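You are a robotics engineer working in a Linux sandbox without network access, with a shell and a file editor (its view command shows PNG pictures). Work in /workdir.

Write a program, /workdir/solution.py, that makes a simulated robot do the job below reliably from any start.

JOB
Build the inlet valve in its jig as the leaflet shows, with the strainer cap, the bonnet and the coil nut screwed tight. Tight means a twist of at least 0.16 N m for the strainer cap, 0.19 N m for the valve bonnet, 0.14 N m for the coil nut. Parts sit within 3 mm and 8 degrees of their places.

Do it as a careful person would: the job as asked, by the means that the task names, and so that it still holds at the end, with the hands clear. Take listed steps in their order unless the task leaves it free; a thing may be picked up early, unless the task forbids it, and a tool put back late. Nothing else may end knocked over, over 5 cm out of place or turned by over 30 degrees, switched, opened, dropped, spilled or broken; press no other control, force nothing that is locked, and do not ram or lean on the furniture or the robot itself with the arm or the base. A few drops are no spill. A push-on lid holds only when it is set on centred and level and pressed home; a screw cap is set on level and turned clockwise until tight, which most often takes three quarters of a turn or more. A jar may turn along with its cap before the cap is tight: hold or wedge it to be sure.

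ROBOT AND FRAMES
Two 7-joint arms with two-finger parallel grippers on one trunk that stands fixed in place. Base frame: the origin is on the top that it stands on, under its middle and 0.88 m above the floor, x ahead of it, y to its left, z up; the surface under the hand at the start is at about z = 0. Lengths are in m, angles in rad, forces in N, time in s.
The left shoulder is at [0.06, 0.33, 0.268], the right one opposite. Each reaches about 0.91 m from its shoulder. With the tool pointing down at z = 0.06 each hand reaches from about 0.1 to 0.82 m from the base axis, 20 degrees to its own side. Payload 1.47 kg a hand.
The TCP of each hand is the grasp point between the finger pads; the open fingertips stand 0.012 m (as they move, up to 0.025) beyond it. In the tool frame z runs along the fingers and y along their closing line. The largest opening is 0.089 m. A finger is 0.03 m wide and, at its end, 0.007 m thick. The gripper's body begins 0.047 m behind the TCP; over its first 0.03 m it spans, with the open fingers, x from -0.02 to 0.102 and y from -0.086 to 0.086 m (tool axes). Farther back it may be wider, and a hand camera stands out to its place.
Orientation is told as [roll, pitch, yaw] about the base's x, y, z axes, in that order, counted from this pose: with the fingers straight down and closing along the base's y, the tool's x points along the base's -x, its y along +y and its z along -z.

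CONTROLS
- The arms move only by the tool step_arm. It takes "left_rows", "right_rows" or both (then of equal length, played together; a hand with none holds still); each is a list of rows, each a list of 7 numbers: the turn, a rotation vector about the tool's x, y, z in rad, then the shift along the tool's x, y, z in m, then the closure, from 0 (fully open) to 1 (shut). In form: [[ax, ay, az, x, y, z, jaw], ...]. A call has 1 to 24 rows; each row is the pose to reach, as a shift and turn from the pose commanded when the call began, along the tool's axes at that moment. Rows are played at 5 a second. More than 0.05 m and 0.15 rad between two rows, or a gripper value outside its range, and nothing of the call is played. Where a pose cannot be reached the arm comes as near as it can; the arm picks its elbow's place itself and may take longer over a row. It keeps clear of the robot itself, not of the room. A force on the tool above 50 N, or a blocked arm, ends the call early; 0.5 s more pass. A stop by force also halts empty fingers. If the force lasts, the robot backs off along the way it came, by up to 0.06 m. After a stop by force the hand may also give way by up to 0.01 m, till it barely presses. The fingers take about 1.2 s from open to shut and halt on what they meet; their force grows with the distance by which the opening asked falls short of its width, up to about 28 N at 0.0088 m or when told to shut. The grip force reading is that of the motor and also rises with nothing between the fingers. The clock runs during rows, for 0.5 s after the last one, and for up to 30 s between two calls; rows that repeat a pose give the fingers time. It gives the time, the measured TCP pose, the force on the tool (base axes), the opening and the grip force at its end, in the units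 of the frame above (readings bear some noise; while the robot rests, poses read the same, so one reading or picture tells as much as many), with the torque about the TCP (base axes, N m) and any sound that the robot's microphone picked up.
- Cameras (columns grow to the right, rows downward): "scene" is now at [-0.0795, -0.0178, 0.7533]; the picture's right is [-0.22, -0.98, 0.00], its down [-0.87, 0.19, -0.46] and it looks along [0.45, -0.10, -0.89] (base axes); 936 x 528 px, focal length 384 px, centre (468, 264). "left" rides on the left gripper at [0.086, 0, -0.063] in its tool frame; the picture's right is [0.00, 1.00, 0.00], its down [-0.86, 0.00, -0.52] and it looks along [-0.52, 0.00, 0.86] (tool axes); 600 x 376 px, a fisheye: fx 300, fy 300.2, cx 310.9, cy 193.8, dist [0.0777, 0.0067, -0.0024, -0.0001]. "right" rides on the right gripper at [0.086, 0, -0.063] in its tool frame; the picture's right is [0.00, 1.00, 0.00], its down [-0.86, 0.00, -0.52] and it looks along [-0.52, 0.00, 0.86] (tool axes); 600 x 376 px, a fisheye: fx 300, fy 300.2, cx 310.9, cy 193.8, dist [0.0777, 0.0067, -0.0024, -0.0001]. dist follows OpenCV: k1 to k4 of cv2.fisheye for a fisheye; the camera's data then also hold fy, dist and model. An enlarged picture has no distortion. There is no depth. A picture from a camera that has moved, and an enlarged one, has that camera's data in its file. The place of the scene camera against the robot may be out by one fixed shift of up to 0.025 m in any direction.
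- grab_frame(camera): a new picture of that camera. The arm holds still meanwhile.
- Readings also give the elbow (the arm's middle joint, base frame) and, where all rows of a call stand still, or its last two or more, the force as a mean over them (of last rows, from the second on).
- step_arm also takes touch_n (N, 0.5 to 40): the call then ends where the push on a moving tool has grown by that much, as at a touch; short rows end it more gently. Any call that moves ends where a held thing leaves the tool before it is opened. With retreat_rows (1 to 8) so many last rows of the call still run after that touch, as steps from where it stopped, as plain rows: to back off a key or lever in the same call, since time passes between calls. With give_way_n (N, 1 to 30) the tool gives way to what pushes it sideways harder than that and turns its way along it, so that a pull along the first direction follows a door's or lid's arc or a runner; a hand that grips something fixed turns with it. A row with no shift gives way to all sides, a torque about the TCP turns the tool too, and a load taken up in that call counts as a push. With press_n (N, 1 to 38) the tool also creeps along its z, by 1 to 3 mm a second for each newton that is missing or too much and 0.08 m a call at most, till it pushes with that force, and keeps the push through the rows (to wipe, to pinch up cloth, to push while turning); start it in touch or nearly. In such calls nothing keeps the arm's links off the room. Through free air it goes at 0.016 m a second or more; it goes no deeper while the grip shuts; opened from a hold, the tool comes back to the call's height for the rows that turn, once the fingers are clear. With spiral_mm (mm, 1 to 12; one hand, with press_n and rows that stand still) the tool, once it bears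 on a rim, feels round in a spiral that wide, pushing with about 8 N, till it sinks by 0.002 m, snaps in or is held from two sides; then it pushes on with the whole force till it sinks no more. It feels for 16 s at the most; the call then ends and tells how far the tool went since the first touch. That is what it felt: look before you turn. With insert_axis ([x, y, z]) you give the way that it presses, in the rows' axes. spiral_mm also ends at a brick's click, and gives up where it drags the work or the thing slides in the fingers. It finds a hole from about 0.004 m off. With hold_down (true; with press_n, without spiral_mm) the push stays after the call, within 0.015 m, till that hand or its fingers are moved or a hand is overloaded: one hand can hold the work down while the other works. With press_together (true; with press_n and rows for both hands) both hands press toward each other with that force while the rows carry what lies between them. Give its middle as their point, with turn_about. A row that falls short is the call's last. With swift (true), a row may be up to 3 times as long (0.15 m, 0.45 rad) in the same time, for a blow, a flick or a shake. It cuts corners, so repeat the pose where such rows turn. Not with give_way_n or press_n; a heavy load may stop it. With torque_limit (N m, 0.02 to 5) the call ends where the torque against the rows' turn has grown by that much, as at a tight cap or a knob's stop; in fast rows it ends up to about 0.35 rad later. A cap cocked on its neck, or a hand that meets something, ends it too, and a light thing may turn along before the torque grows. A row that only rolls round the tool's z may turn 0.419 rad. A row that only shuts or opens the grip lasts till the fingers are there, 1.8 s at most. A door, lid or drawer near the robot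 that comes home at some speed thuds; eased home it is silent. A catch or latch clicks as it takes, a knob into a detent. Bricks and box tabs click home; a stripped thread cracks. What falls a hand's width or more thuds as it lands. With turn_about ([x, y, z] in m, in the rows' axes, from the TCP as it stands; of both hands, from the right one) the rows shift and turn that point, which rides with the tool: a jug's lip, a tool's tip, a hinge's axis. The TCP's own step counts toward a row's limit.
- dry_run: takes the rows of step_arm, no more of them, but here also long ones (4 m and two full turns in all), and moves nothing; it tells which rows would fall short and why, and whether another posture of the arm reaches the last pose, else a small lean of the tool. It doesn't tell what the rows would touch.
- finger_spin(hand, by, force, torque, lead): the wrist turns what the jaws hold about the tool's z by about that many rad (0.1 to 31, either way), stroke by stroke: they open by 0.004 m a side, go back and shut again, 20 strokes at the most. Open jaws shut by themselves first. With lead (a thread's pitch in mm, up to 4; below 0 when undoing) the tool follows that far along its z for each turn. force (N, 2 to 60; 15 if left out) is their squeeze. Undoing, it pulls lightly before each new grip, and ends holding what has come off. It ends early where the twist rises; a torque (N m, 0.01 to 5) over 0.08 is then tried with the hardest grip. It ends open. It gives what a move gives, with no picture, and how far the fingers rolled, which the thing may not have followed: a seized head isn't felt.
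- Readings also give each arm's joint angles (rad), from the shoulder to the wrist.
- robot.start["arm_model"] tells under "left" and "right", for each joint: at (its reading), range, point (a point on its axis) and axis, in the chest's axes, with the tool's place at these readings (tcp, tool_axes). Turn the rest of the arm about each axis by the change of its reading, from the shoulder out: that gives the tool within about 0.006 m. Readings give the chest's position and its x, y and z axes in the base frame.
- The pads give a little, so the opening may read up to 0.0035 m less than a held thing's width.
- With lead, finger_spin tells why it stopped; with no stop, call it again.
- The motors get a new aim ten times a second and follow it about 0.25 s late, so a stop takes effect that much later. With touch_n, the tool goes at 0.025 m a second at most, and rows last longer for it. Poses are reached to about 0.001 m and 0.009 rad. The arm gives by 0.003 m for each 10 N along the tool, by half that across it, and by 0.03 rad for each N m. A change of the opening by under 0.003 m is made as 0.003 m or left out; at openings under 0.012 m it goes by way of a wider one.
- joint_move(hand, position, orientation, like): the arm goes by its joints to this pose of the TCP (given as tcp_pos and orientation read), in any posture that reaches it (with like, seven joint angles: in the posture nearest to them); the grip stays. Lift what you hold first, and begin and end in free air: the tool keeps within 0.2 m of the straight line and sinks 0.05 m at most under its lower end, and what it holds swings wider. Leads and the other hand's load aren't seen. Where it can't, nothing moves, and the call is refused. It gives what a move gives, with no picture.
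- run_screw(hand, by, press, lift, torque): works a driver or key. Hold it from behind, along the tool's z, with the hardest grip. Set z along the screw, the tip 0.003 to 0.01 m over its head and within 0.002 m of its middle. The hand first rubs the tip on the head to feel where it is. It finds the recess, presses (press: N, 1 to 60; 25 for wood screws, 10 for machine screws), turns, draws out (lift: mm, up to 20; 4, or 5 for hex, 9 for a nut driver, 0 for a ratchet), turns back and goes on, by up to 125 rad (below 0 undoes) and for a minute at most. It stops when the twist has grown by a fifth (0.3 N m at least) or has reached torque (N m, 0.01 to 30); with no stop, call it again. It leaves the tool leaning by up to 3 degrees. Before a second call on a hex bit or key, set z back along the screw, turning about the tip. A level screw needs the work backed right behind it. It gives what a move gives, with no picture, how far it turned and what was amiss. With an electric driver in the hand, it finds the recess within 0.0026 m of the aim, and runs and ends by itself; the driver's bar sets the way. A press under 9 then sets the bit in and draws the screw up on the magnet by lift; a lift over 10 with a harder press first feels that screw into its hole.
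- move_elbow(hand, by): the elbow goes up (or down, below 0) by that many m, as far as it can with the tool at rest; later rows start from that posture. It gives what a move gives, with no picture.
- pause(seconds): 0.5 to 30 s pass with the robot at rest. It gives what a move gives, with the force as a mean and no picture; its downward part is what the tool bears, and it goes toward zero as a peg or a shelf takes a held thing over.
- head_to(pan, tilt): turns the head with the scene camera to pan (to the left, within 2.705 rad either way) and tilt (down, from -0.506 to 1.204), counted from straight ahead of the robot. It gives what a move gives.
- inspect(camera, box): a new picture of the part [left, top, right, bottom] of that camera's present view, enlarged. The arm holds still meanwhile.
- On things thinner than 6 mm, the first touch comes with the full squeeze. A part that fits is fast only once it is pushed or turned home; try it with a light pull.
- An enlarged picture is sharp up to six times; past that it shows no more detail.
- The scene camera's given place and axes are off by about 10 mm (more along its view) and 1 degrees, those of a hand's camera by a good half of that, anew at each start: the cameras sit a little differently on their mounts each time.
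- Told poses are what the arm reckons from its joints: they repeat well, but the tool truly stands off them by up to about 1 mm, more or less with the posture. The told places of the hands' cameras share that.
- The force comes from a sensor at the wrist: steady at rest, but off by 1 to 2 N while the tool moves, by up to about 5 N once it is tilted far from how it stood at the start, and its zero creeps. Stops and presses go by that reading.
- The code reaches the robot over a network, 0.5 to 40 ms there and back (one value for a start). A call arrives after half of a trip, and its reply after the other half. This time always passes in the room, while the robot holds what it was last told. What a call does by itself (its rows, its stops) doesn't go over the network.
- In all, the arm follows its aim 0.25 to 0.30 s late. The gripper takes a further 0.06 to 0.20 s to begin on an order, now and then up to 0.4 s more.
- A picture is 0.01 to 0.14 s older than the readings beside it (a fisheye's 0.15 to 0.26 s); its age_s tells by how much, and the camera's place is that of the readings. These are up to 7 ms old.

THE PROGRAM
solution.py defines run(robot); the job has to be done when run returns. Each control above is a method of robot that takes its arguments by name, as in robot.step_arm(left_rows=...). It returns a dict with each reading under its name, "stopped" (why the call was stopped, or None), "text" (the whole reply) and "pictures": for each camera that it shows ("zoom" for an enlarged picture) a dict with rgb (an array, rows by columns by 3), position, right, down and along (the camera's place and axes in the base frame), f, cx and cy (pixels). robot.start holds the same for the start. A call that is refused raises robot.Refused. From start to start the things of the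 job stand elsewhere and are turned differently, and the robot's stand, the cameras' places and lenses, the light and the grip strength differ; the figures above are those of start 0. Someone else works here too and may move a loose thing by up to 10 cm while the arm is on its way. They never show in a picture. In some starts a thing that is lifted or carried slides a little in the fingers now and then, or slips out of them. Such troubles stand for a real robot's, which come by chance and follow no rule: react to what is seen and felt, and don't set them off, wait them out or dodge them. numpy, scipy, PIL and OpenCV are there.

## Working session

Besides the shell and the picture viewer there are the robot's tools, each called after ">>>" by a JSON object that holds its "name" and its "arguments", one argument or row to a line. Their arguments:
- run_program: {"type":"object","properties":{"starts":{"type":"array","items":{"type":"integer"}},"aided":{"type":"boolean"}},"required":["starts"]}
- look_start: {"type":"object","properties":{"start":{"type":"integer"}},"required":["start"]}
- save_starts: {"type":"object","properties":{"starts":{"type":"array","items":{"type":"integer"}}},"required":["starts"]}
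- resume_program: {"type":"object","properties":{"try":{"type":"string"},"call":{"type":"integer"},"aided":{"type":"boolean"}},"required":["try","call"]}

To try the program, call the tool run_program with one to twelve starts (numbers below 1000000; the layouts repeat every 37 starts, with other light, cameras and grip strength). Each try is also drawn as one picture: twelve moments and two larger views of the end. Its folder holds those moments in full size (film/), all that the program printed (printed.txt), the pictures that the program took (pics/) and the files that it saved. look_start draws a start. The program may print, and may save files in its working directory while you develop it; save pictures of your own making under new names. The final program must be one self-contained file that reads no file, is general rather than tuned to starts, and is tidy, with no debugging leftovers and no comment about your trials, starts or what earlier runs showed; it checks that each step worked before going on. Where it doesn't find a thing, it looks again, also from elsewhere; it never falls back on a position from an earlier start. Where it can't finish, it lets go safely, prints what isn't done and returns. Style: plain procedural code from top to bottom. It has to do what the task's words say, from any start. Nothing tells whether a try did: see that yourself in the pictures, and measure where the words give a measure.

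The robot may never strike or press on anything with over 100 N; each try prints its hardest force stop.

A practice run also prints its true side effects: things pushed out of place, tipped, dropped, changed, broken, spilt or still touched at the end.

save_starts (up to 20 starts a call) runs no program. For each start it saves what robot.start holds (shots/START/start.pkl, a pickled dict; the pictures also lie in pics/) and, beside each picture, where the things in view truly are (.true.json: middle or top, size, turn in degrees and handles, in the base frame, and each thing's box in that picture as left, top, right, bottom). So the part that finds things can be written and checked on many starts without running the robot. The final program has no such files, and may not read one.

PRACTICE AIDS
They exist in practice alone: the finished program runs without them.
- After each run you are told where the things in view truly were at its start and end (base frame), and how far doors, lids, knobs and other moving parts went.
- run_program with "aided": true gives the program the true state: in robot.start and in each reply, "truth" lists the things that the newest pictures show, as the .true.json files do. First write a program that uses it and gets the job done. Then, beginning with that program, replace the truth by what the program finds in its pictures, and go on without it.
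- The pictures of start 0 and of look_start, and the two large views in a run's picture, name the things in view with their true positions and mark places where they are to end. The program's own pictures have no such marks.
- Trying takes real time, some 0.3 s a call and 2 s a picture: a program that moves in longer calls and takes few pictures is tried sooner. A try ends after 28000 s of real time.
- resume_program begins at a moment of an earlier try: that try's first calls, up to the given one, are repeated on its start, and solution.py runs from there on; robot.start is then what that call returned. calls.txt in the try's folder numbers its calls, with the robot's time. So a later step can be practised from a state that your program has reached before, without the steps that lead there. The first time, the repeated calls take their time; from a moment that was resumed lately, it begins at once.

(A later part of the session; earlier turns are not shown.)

View /tmp/mm.png

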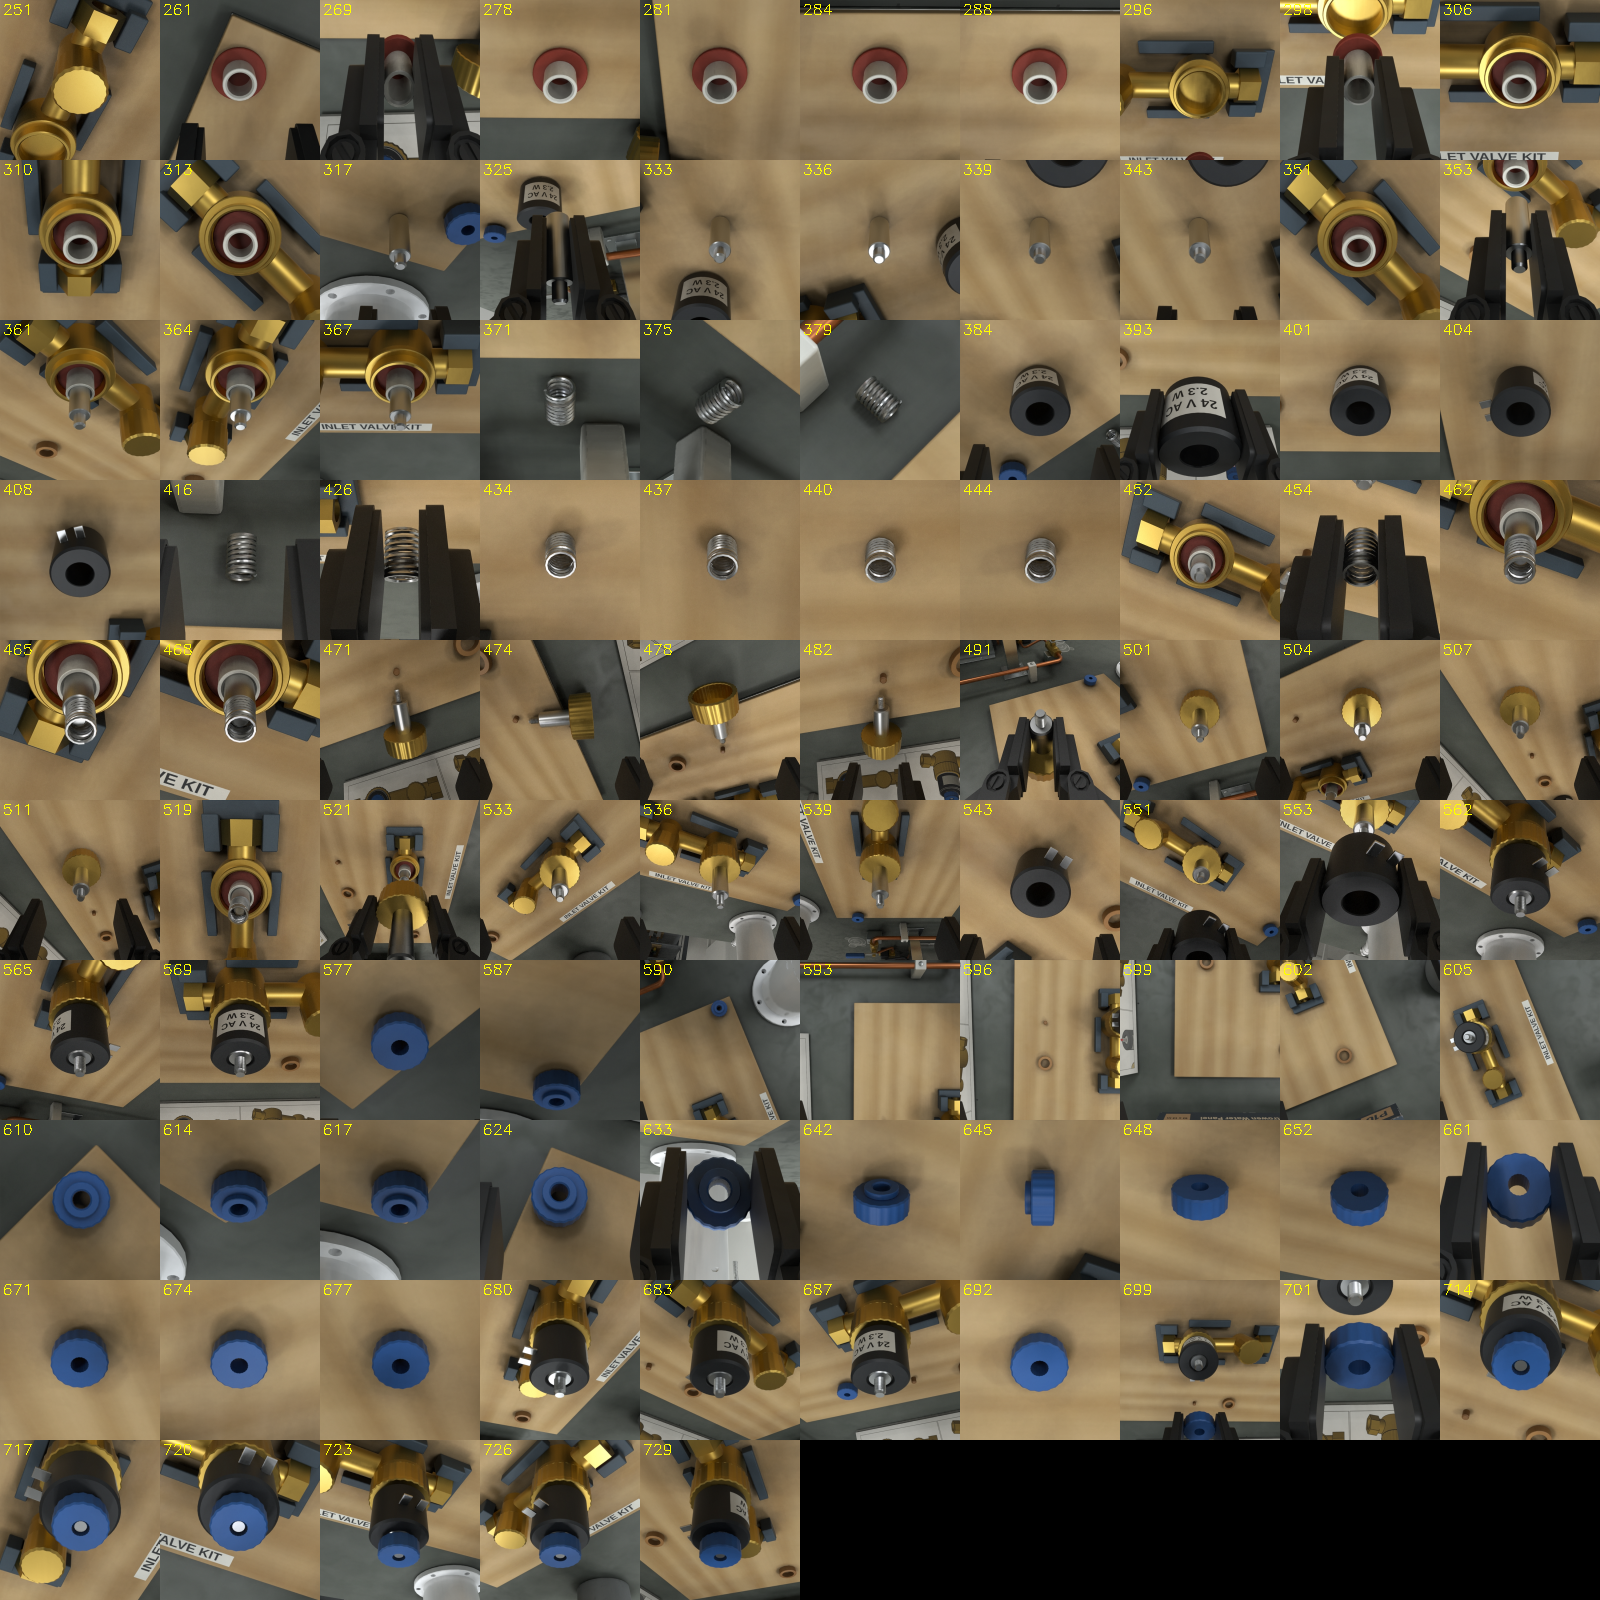

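View /workdir/runs/051_start2033/film.png

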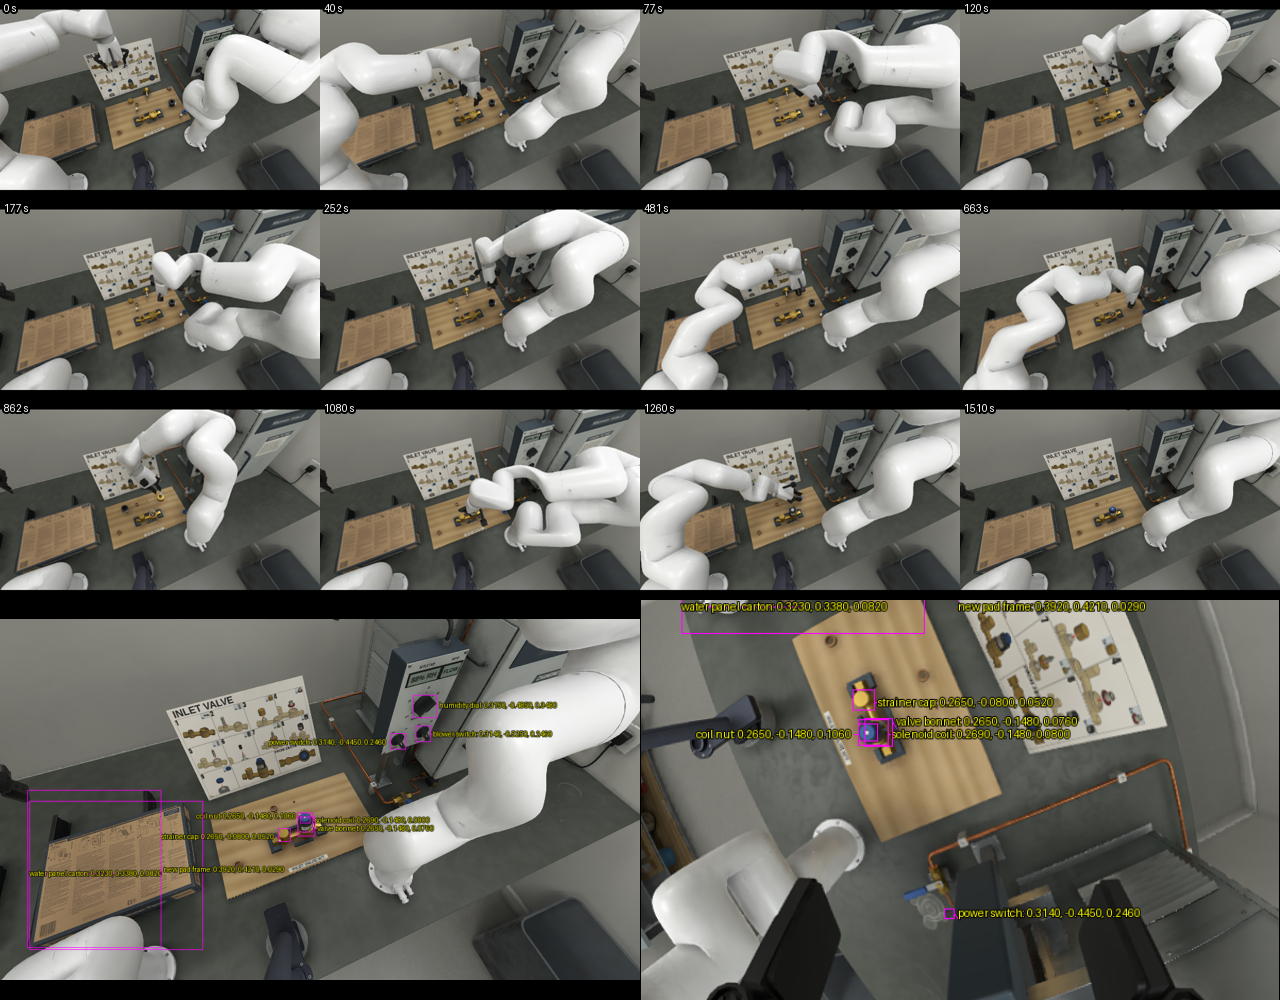

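```bash
cd /workdir && python3 lint.py; grep -n -E "open\(|np\.load|pickle|imwrite|imread|truth|start [0-9]|trial|debug|TODO" solution.py; sed -n 1,520p solution.py
```

```text
unused top ['run']
undefined [] y
undefined [] x
undefined [] z
undefined [] finish
undefined [] side
undefined [] to_x
undefined [] to_y
undefined [] start
undefined [] height
undefined [] angle
undefined [] angles
undefined [] heights
3 blank []
"""Builds the inlet valve in its jig, part by part, in the order of the leaflet.

All parts are bodies of revolution. They are found and measured by fitting their outlines to
pictures of the hand cameras, stood upright on the kit board where they lie or lean, taken from
above and put into their seats by feel. Poses are 4 x 4 matrices, lengths are in metres.
"""
from types import SimpleNamespace

import cv2
import numpy as np
from scipy.optimize import least_squares
from scipy.spatial.transform import Rotation

MM = 0.001
DEG = np.pi / 180
UP = np.array([0.0, 0.0, 1.0])
HANDS = ("right", "left")

cell = SimpleNamespace()  # what is known of the robot and the bench; filled in by run()


class Trouble(Exception):
    """A step didn't work; the text says what was seen or felt."""


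# ---------------------------------------------------------------- frames

def turn(vector):
    """Rotation matrices of rotation vectors."""
    vector = np.asarray(vector, float)
    return Rotation.from_rotvec(vector.reshape(-1, 3)).as_matrix().reshape(vector.shape + (3,))


def turn_vector(axes):
    """Rotation vectors of rotation matrices."""
    return Rotation.from_matrix(axes.reshape(-1, 3, 3)).as_rotvec().reshape(axes.shape[:-1])


def frame(place=(0, 0, 0), axes=np.eye(3)):
    """Poses from places and axes."""
    place = np.asarray(place, float)
    pose = np.zeros(np.broadcast_shapes(place.shape[:-1], axes.shape[:-2]) + (4, 4))
    pose[..., :3, :3], pose[..., :3, 3], pose[..., 3, 3] = axes, place, 1
    return pose


def spin(angle):
    """Poses turned about z."""
    return frame(axes=turn(np.multiply.outer(angle, UP)))


def nudge(step):
    """The pose of a shift (first three numbers) and a rotation vector (last three)."""
    return frame(step[..., :3], turn(step[..., 3:6]))


def inverse(pose):
    return np.linalg.inv(pose)


def carry(pose, points):
    """Points (n x 3) as they lie once their frame is at each of the poses."""
    return points @ np.swapaxes(pose[..., :3, :3], -1, -2) + pose[..., None, :3, 3]


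def raised(pose, height):
    return frame(np.multiply.outer(height, UP)) @ pose


def length(vector):
    return np.linalg.norm(vector, axis=-1)


def unit(vector):
    return vector / (length(vector)[..., None] + 1e-12)


def polar(radius, angle, height):
    return np.stack(np.broadcast_arrays(radius * np.cos(angle), radius * np.sin(angle), height), -1)


def direction(lean, heading):
    """The direction that leans by an angle from straight up towards a heading."""
    return polar(np.sin(lean), heading, np.cos(lean))


def along(place, axis):
    """The pose at a place whose z runs along an axis, by the least turn from upright."""
    axis = unit(np.asarray(axis, float))
    hinge = unit(np.cross(UP, axis) + [1e-9, 0, 0])
    return frame(place, turn(hinge * np.arccos(np.clip(axis[..., 2:], -1, 1))))


def tilt(pose):
    """The angle between a pose's z and the vertical."""
    return np.arccos(np.clip(pose[..., 2, 2], -1, 1))


def between(start, end, fractions):
    """Poses on the straight way from one pose to another."""
    step = inverse(start) @ end
    return start @ nudge(np.multiply.outer(fractions, np.r_[step[:3, 3], turn_vector(step[:3, :3])]))


# ---------------------------------------------------------------- parts

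# Colour of each finish and its spread, as logarithms of red/green, blue/green and brightness
# against the wood of the kit board.
FINISHES = {
    "brass": ((0.06, -0.40, -0.20), (0.12, 0.14, 0.80)),
    "steel": ((-0.10, 0.17, -0.10), (0.10, 0.18, 0.90)),
    "white": ((-0.13, 0.22, 0.30), (0.07, 0.10, 0.35)),
    "black": ((-0.14, 0.26, -1.15), (0.08, 0.14, 0.40)),
    "red": ((0.48, 0.15, -0.80), (0.14, 0.12, 0.50)),
    "blue": ((-0.50, 0.68, -0.45), (0.15, 0.15, 0.50)),
}


def revolved(section, grips=(), rests=(), marks=(), ribs=(), spacing=2.0):
    """A body of revolution as sample points about its middle, from measures in mm above its foot.

    section: the corners of its half cross-section, anticlockwise: radius, height and, where it
    changes, the finish from there on. grips: radius and heights of the stretches that may be
    gripped. rests: tilts in degrees at which it rests other than upright. marks: straight edges that
    tell how it is turned. ribs: radius and height of further circular edges.
    """
    corners = np.array([corner[:2] for corner in section], float)
    half = corners[:, 1].max() / 2
    corners[:, 1] -= half
    size = np.hypot(corners[:, 0].max(), half)
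    edges, flanks, skin = [], [], []
    for radius, height in np.r_[corners, np.reshape(ribs, (-1, 2)) - [0, half]]:
        angles = np.linspace(0, 2 * np.pi, int(2 * np.pi * radius / spacing), endpoint=False)
        edges += zip(polar(radius, angles, height), polar(1, angles + np.pi / 2, 0))
    plain = len(edges)
    for start, end in np.reshape(marks, (-1, 2, 3)) - half * UP:
        edges += [(start + share * (end - start), unit(end - start)) for share in np.linspace(0.1, 0.9, 5)]
    for corner, start, end in zip(section, corners, np.roll(corners, -1, 0)):
        if len(corner) > 2:
            finish = list(FINISHES).index(corner[2])
        width, normal = length(end - start), unit(end - start)[::-1] * [1, -1]
        count = round(width / spacing) if abs(normal[0]) > 0.2 and start[0] + end[0] else 0
        flanks += [(*(start + (end - start) * (step + 0.5) / count), *normal) for step in range(count)]
        count = int(np.pi * (start[0] + end[0]) * width / (2 * spacing) ** 2)
        skin += [(*(start + (end - start) * (step + 0.5) / count), *normal, 2.4 * step, finish)
                 for step in range(count)]
    inside = np.zeros((1600, 600), np.uint8)
    cv2.fillPoly(inside, [np.int32(corners * 10 + [0, 800])], 1)
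    return SimpleNamespace(
        corners=corners * MM, half=half * MM, radius=corners[:, 0].max() * MM, spacing=spacing * MM,
        inside=cv2.erode(inside, np.ones((5, 5))), edges=np.array(edges) * [[MM], [1]],
        flanks=np.array(flanks) * [MM, MM, 1, 1], skin=np.array(skin) * [MM, MM, 1, 1, 1, 1],
        grips=(np.reshape(grips, (-1, 3)) - [0, half, half]) * MM, rests=np.array(rests) * DEG,
        marks=len(edges) - plain, size=size * MM, pixel=size * MM / (28 if len(ribs) else 15))


def sheet(*corners, patches=()):
    """A flat thing as points on the straight edges between its corners, and on patches of a finish."""
    edges = [(np.add(start, share * np.subtract(end, start)), unit(np.subtract(end, start)))
             for start, end in zip(corners, corners[1:])
             for share in np.arange(0.005, 1, 0.01 / length(np.subtract(end, start)))]
    skin = [(np.hypot(x, y), z, 0, 1, np.arctan2(y, x), list(FINISHES).index(finish)) for x, y, z, finish in patches]
    return SimpleNamespace(edges=np.array(edges), flanks=np.zeros((0, 4)), skin=np.reshape(skin, (-1, 6)),
                           radius=0, half=0, spacing=1, inside=np.zeros((1, 1)))


BOARD = sheet((0.14, 0.24, 0), (-0.14, 0.24, 0), (-0.14, -0.24, 0), (0.14, -0.24, 0), (0.14, 0.24, 0))
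LEAFLET = sheet((0.02, 0.21, 0.055), (0, 0.21, 0), (0, -0.21, 0), (0.02, -0.21, 0.055),
                patches=[(x, y, z, finish) for y in np.linspace(-0.2, 0.2, 21)
                         for x, z, finish in ((0.003, 0.008, "white"), (-0.012, 0, "black"))])

TERMINAL_EDGES = [((x, y * side, 23.2), (to_x, to_y * side, 23.2)) for side in (-1, 1)
                  for x, y, to_x, to_y in ((21.5, 3, 29, 3), (29, 3, 29, 9), (20, 9, 29, 9))]
LABEL_EDGES = [polar(21.2, np.array(angles) * DEG, np.array(heights)) for angles, heights in
               [((start, start + 20), (height, height)) for start in range(130, 230, 20) for height in (7, 27.3)]
               + [((angle, angle), (7, 27.3)) for angle in (130, 230)]]

PARTS = {
    "mesh strainer": revolved(
        [(0, 0, "white"), (6.65, 0), (7.6, 1), (7.6, 4), (7.1, 4, "steel"), (7.1, 32, "white"), (7.6, 32),
         (7.6, 35), (6.65, 36), (0, 36)],
        grips=[(7.6, 0, 36)], rests=[90], spacing=1.5),
    "strainer cap": revolved(
        [(11.8, 0, "brass"), (15.8, 0), (15.8, 22.7), (14.4, 24), (0, 24), (0, 21), (11.8, 21)],
        grips=[(16, 0, 24)], rests=[90, 180]),
    "valve diaphragm": revolved(
        [(0, 0, "red"), (15, 0), (16, 1), (16, 3.6), (15.6, 4), (9.2, 4, "white"), (9.2, 19.6), (8.8, 20),
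         (7.8, 20), (6.8, 19), (6.8, 4, "red"), (0, 4)],
        grips=[(9.2, 4, 20), (16, 0, 4)], rests=[113, 180]),
    "valve plunger": revolved(
        [(0, 0, "steel"), (5.5, 0), (6.5, 1), (6.5, 33.5), (6, 34), (3.5, 34), (3.5, 41), (2.5, 42), (0, 42)],
        grips=[(6.5, 0, 34), (3.5, 34, 42)], rests=[90, 180], spacing=1.2),
    "plunger spring": revolved(
        [(4.6, 0, "steel"), (5.9, 0), (5.9, 16), (4.6, 16)],
        grips=[(6, 0, 16)], rests=[90], ribs=[(5.9, height) for height in np.arange(1.6, 15, 1.6)], spacing=1.2),
    "valve bonnet": revolved(
        [(21, 0, "brass"), (24.7, 0), (24.7, 21.1), (24, 22), (9, 22, "steel"), (9, 56.8), (8, 57.8), (4, 57.8),
         (4, 69), (3, 71), (0, 71), (0, 55, "black"), (7, 55), (7, 20, "brass"), (9, 18), (20.3, 18), (20.3, 0.7)],
        grips=[(25, 0, 22), (9, 22, 58), (4, 58, 71)], rests=[113, 90], spacing=2.5),
    "solenoid coil": revolved(
        [(10, 0, "black"), (19.6, 0), (21, 1.4), (21, 34.6), (19.6, 36), (10, 36), (9.6, 35.5), (9.6, 0.5)],
        grips=[(21, 0, 36)], rests=[90, 180], marks=TERMINAL_EDGES + LABEL_EDGES, spacing=2.5),
    "coil nut": revolved(
        [(4.3, 0, "blue"), (8, 0), (8, 4), (13.8, 4), (13.8, 13.2), (13.1, 14), (4.3, 14)],
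        grips=[(14, 4, 14), (8, 0, 4)], rests=[90, 180], spacing=1.5),
    "large port": revolved(
        [(0, 23, "brass"), (0, 0), (24, 0), (24, 27.4), (23.4, 28), (20, 28), (20, 34.4), (19.4, 35), (17.7, 35),
         (16.8, 33.8), (16.8, 23)],
        grips=[(24, 0, 28), (20, 28, 35)]),
    "small port": revolved(
        [(0, 10, "brass"), (0, 0), (15, 0), (15, 27.4), (14.4, 28), (11.2, 28), (11.2, 34.4), (10.6, 35),
         (9.2, 35), (8.4, 34), (8.4, 10)],
        grips=[(15, 0, 28), (11.2, 28, 35)], spacing=1.5),
}


def within(part, points):
    """Which points lie inside a part; all in its own axes."""
    x, y, z = np.moveaxis(points, -1, 0)
    return part.inside[np.int32(z * 1e4 + 800).clip(0, 1599), np.int32(np.hypot(x, y) * 1e4).clip(0, 599)] > 0


def unhidden(part, points, eyes):
    """Which points of a part aren't hidden by the part itself; all in its own axes."""
    reach = np.arange(0.8 * MM, 2 * max(part.radius, part.half), 0.7 * part.spacing, dtype=np.float32)
    lines = np.float32(points)[..., None] + np.float32(unit(eyes - points))[..., None] * reach
    return ~within(part, np.swapaxes(lines, -1, -2)).any(-1)


def unscreened(points, view):
    """Which points aren't hidden behind the board's edge, or behind the parts that screen a view."""
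    eye = view.pose[:3, 3]
    sunk = (BOARD_TOP - points[..., 2:]).clip(0)
    clear = (sunk[..., 0] < 2 * MM) | (ground(points + (eye - points) * sunk / (eye - points)[..., 2:]) == 0)
    for part, pose in view.screens:
        clear &= unhidden(part, carry(inverse(pose), points), carry(inverse(pose), eye[None]))
    return clear


def outline(part, poses, view):
    """Points on the edges of a part as seen in a view: points, directions and which are in sight."""
    eyes = carry(inverse(poses), view.pose[None, :3, 3])
    radius, height, out, up = np.tile(part.flanks, (2, 1)).T
    cosine = (radius - (eyes[..., 2] - height) * up / out) / (length(eyes[..., :2]) + 1e-9)
    angle = np.arctan2(eyes[..., 1], eyes[..., 0])
    angle = angle + np.arccos(cosine.clip(-1, 1)) * np.repeat([1, -1], len(part.flanks))
    fixed = np.broadcast_to(part.edges, poses.shape[:-2] + part.edges.shape)
    points = np.concatenate([polar(radius, angle, height), fixed[..., 0, :]], -2)
    ways = np.concatenate([polar(-up, angle, out), fixed[..., 1, :]], -2)
    seen = unhidden(part, points, eyes)
    seen[..., :len(radius)] &= np.abs(cosine) < 1
    points = carry(poses, points)
    return points, ways @ np.swapaxes(poses[..., :3, :3], -1, -2), seen & (not part.half or unscreened(points, view))


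def surface(part, poses, view):
    """Points on the faces of a part, and how squarely each is seen in a view."""
    eyes = carry(inverse(poses), view.pose[None, :3, 3])
    radius, height, out, up, angle, _ = part.skin.T
    points = polar(radius, angle, height)
    facing = (polar(out, angle, up) * unit(eyes - points)).sum(-1).clip(0) * unhidden(part, points, eyes)
    points = carry(poses, points)
    return points, facing * (not part.half or unscreened(points, view))


# ---------------------------------------------------------------- solids and clearance

BOARD_HALF = np.array([0.14, 0.24])
BOARD_TOP = 0.012

# Fixed things, as spans of x, y and z from the middle of the kit board.
FLOORS = [
    (-0.140, 0.140, -0.240, 0.240, -0.050, 0.012),  # kit board
    (-1.000, 1.000, -1.500, 1.500, -0.050, 0.000),  # bench
]
JIG = [
    (-0.047, -0.023, -0.078, 0.079, 0.000, 0.039),  # pipe of the valve body
    (-0.067, -0.003, -0.041, 0.020, 0.000, 0.023),  # rails beside it
    (-0.063, -0.007, -0.087, -0.056, 0.000, 0.031),  # blocks at its ends
    (-0.063, -0.007, 0.056, 0.088, 0.000, 0.031),
]
FURNITURE = [
    (-0.112, 0.160, 0.283, 0.640, 0.050, 0.110),  # carton
    (-0.112, 0.300, 0.390, 0.640, 0.000, 0.060),  # frame under the carton
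    (0.021, 0.082, -0.450, -0.285, 0.193, 0.470),  # control box
    (0.035, 0.200, -0.470, -0.385, 0.470, 0.530),  # its cable
    (0.002, 0.030, -0.430, -0.303, 0.222, 0.385),  # its knobs
    (0.030, 0.100, -0.395, -0.325, 0.000, 0.200),  # its post
    (-0.062, 0.450, -0.312, -0.290, 0.030, 0.056),  # water pipe
    (0.015, 0.045, -0.315, -0.285, 0.000, 0.062),  # its clamp
    (-0.075, -0.025, -0.480, -0.300, 0.000, 0.072),  # water valve
    (-0.135, -0.050, -0.367, -0.343, 0.055, 0.076),  # its lever
    (-0.045, 0.450, -0.900, -0.465, 0.000, 0.700),  # humidifier
    (-0.092, -0.040, -0.535, -0.500, 0.190, 0.370),  # its handle
]

# Balls on the forearm, from the wrist: share of the way to the elbow, shifts along the axes of the
# forearm, the elbow and the wrist, and radius.
FOREARM = np.array([
    (0, 0, 0, 0.03, 0.05), (0, 0, 0, -0.01, 0.05), (0, 0, 0, -0.05, 0.05), (0, -0.05, 0, -0.048, 0.05),
    (0, -0.10, 0, -0.032, 0.052), (0, -0.14, 0, -0.005, 0.054), (0, -0.19, 0, 0, 0.054), (0, -0.25, 0, 0, 0.058),
    (0, -0.26, -0.055, 0, 0.058), (1, 0, -0.05, 0, 0.07), (1, 0, 0.02, 0, 0.07)])

HOLDERS = [(-0.060, 0.190, 0.012, 0.022), (0.081, 0.041, 0.012, 0.022), (0.082, -0.029, 0.004, 0.022)]


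def block(pose, half, rounded=False):
    """A box, or a cylinder along z, as one row: inverse pose, half sizes, kind."""
    return np.r_[inverse(pose)[:3].ravel(), half, rounded]


def span_block(pose, span):
    low, high = np.array(span[::2]), np.array(span[1::2])
    return block(pose @ frame((low + high) / 2), (high - low) / 2)


def rod(start, end, radius):
    start, end = np.asarray(start, float), np.asarray(end, float)
    return block(along((start + end) / 2, end - start), [radius, radius, length(end - start) / 2], True)


def gaps(balls, solids):
    """The least distance from each set of balls (... x n x 4) to each solid."""
    solids = np.asarray(solids, np.float32)
    if balls.ndim > 2 and len(balls) > 1 and balls.size * len(solids) > 4e5:
        return np.concatenate([gaps(half, solids) for half in np.array_split(balls, 2)])
    to_solid = solids[:, :12].reshape(-1, 4)
    points = balls[..., :3].astype(np.float32)
    local = np.abs(points @ to_solid[:, :3].T + to_solid[:, 3])
    x, y, z = local[..., 0::3], local[..., 1::3], local[..., 2::3] - solids[:, 14]
    rounded = solids[:, 15] > 0
    x, y = np.where(rounded, np.hypot(x, y), x) - solids[:, 12], np.where(rounded, -1, y - solids[:, 13])
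    outside = np.sqrt(np.maximum(x, 0) ** 2 + np.maximum(y, 0) ** 2 + np.maximum(z, 0) ** 2)
    inside = np.minimum(np.maximum(np.maximum(x, y), z), 0)
    return (outside + inside - balls[..., 3:]).min(-2)


def dots(points):
    """Points as balls of no size."""
    return np.insert(points, 3, 0, -1)


def carry_balls(pose, balls):
    points = carry(pose, balls[:, :3])
    return np.concatenate([points, np.broadcast_to(balls[:, 3:], points.shape[:-1] + (1,))], -1)


def fingertip(width):
    """How far the fingertips stand beyond the TCP."""
    return np.sqrt(0.055 ** 2 - (width / 2 - 0.0089) ** 2) - 0.0296


def finger_balls(width):
    """Points on the two fingers, in tool axes."""
    layers = [(back, out) for back in (0, 3, 7, 11, 15, 20, 25, 30, 35, 41) for out in (0, 7 if back < 11 else 14)]
    return np.array([(x * MM, side * (width / 2 + out * MM), fingertip(width) - back * MM, 0)
                     for side in (-1, 1) for back, out in layers
                     for x in np.linspace(-15, 15, 9 if back == 0 else 3)])


def hand_balls(width):
    """Balls that cover the hand behind its fingers, with room to spare, in tool axes."""
    y, z = width / 2 / MM, fingertip(width) / MM
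    knuckles = [(x, side * (y + out), z - back, 13) for side in (-1, 1) for x in (-6, 6)
                for out, back in ((10, 46), (23, 59), (37, 72), (24, 90))]
    body = [(x, y, -58, 15) for x in (-14, 0, 14) for y in (-40, -20, 0, 20, 40)]
    body += [(0, y, z, 36) for y in (-24, 0, 24) for z in (-90, -122)]
    body += [(-45, y, z, 17) for y in (-7, 7) for z in (-95, -112)]
    camera = [(92, 0, -72, 26), (70, 0, -95, 16), (50, 0, -112, 16)]
    wrist = [(0, 0, -160, 54), (0, 0, -190, 48), (0, 0, -225, 48), (0, 0, -255, 50)]
    return np.array(knuckles + body + camera + wrist) * MM


def padded_hand(width):
    """Balls that cover the fingers and the hand, with the room that they need in free air."""
    return np.r_[finger_balls(width)[::4] + [0, 0, 0, 6 * MM], hand_balls(width)]


def link_balls(points, axes):
    """Balls that cover the wrist joint, forearm and elbow, from the joints' points and axes."""
    axes = axes * axes[..., :1, 2:]  # one arm is the mirror image of the other
    basis = np.stack([points[..., 3, :] - points[..., 5, :], axes[..., 4, :], axes[..., 3, :], axes[..., 5, :]], -2)
    centres = points[..., 5:6, :] + FOREARM[:, :4] @ basis
    return np.concatenate([centres, np.broadcast_to(FOREARM[:, 4:], centres.shape[:-1] + (1,))], -1)


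def part_solids(name, pose):
    solids = [block(pose @ frame((low + high) / 2 * UP), [radius, radius, (high - low) / 2], True)
              for radius, low, high in PARTS[name].grips]
    return solids + [span_block(pose, np.array([19, 29, -9, 9, 4, 6]) * MM)] * bool(PARTS[name].marks)


def part_balls(part):
    """Points on the edges and faces of a part."""
    return dots(np.r_[part.edges[::5, 0], polar(part.skin[::4, 0], part.skin[::4, 4], part.skin[::4, 1])])


def body_solids():
    """The mast, the columns that the arms stand on and the shoulders, with the room that the robot keeps from them."""
    solids = [rod((0, 0, 0), (0, 0, 0.8), 0.06)]
    for hand in HANDS:
        shoulder = np.add(cell.robot.start["arm_model"][hand]["point"][0], cell.robot.start["chest position"])
        solids += [rod(shoulder * [1, 1, 0], shoulder, 0.083), rod(shoulder - 0.07 * UP, shoulder + 0.06 * UP, 0.08)]
    return solids


def waiting_arm_solids(hand):
    """An arm that waits while the other one works."""
    pose, points, axes = chain(hand, cell.parked[hand])
    return [rod(points[1] - 0.11 * axes[1], points[1] + 0.11 * axes[1], 0.07), rod(points[0], points[2], 0.08),
            rod(points[2], points[5], 0.12), rod(points[5], points[6], 0.09),
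            span_block(pose, (-0.06, 0.11, -0.09, 0.09, -0.3, 0.025))]


def room_solids():
    """The fixed things around the board, and the leaflet; for what isn't found yet, the space it may be in."""
    if cell.board is None:
        return [span_block(frame(), (0.1, 1.0, -1.0, 0.7, 0, 0.24))]
    solids = [span_block(cell.board, span) for span in FLOORS + JIG + FURNITURE]
    solids += [rod(*carry(cell.board, np.array([[x, y, 0], [x, y, top]])), radius)
               for x, y, radius, top in HOLDERS]
    if cell.leaflet is None:
        return solids + [span_block(cell.board, (0.15, 0.6, -0.4, 0.4, 0, 0.27))]
    lean = frame(axes=turn([0, 20 * DEG, 0]))
    return solids + [span_block(cell.leaflet @ lean, (0, 0.05, -0.22, 0.22, 0, 0.29))]


def obstacles(hand, skip=()):
    """All that a hand has to keep clear of, less the named parts."""
    solids = room_solids() + body_solids() + waiting_arm_solids(other_hand(hand))
    for name, pose in cell.poses.items():
        if name not in skip:
            solids += part_solids(name, pose)
    return np.array(solids)


def airspace(hand):
    """The obstacles for moves through free air, with the layer in which loose parts may lie unseen."""
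    return np.vstack([obstacles(hand), span_block(frame(), (-1, 1, -1.5, 1.5, 0, 0.058))])


# ---------------------------------------------------------------- arms

TOOL_DOWN = np.diag([-1.0, 1.0, -1.0])
WIDEST = 0.0888
COMPASS = np.arange(16) * 22.5 * DEG
# Joint angles to start from: the elbow up, the elbow to either side, and the wrist turned over.
STYLES = np.array([(0, -0.2, 0, 2.2, 0, 1.0, 0),
                   (0.6, 0.4, -0.6, 2.3, 0.3, 0.8, 0), (-0.6, 0.4, 0.6, 2.3, -0.3, 0.8, 0),
                   (1.2, 0.6, -1.2, 2.4, 0.7, 0.8, 0), (-1.2, 0.6, 1.2, 2.4, -0.7, 0.8, 0),
                   (0.7, -0.3, -0.7, 2.6, 2.8, -0.8, 0), (-0.7, -0.3, 0.7, 2.6, -2.8, -0.8, 0)])
EASY = np.array([(-3, -1.0, -1.2, 0.6, -1.5, 0.2, -2.9), (3, 1.3, 1.2, 2.95, 1.5, 2.4, 2.9)])  # unstrained joint angles
PARKING = {"left": (0.33, 0.36, 0.40), "right": (0.40, -0.27, 0.57)}


def other_hand(hand):
    return HANDS[1 - HANDS.index(hand)]


def order(control, **arguments):
    """Calls a control of the robot and keeps its readings."""
    reply = getattr(cell.robot, control)(**arguments)
    if "left_tcp_pos" in reply:
        cell.reading = reply
    return reply


def tool(hand):
    """The measured pose of a hand."""
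    axes = Rotation.from_euler("xyz", cell.reading[hand + "_orientation"]).as_matrix()
    return frame(cell.reading[hand + "_tcp_pos"], axes @ TOOL_DOWN)


def joints(hand):
    return np.array(cell.reading[hand + "_joint angles"])


def opening(hand):
    return cell.reading[hand + "_grip_width"]


def pointing_down(place, yaw, pitch=0.0):
    """Tool poses with the fingers down; pitch leans them towards the camera's side."""
    lean = turn(np.multiply.outer(pitch, [0, 1, 0]))
    return frame(place, spin(yaw)[..., :3, :3] @ TOOL_DOWN @ lean)


def chain(hand, angles):
    """The tool pose and the joints' points and axes for sets of joint angles."""
    model = cell.robot.start["arm_model"][hand]
    pose = frame(np.broadcast_to(cell.robot.start["chest position"], angles.shape[:-1] + (3,)))
    axes, points = unit(np.array(model["axis"])), np.array(model["point"])
    turns = turn((angles - model["at"])[..., None] * axes)
    steps = frame(points - (turns @ points[..., None])[..., 0], turns)
    poses = []
    for joint in range(7):
        poses.append(pose)
        pose = pose @ steps[..., joint, :, :]
    poses = np.stack(poses, -3)
    return (pose @ frame(model["tcp"], np.array(model["tool_axes"]).T),
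            (poses[..., :3, :3] @ points[..., None])[..., 0] + poses[..., :3, 3],
            (poses[..., :3, :3] @ axes[..., None])[..., 0])


def solve(hand, poses, angles):
    """Joint angles near the given ones that reach the poses, and which of them do."""
    low, high = np.array(cell.robot.start["arm_model"][hand]["range"]).T
    for _ in range(25):
        pose, points, axes = chain(hand, angles)
        twist = turn_vector(poses[..., :3, :3] @ np.swapaxes(pose[..., :3, :3], -1, -2))
        error = np.concatenate([poses[..., :3, 3] - pose[..., :3, 3], 0.3 * twist], -1)
        slopes = np.concatenate([np.cross(axes, pose[..., None, :3, 3] - points), 0.3 * axes], -1)
        normal = slopes @ np.swapaxes(slopes, -1, -2) + 2e-5 * np.eye(7)
        step = np.linalg.solve(normal, slopes @ error[..., None])[..., 0]
        largest = np.abs(step).max(-1, keepdims=True)
        angles = np.clip(angles + step / np.maximum(1, largest / 0.4), low + 0.08, high - 0.08)
        if largest.max() < 1e-3:
            break
    return angles, (length(error) < 1 * MM) & (angles[..., 3] > 0.6)
```

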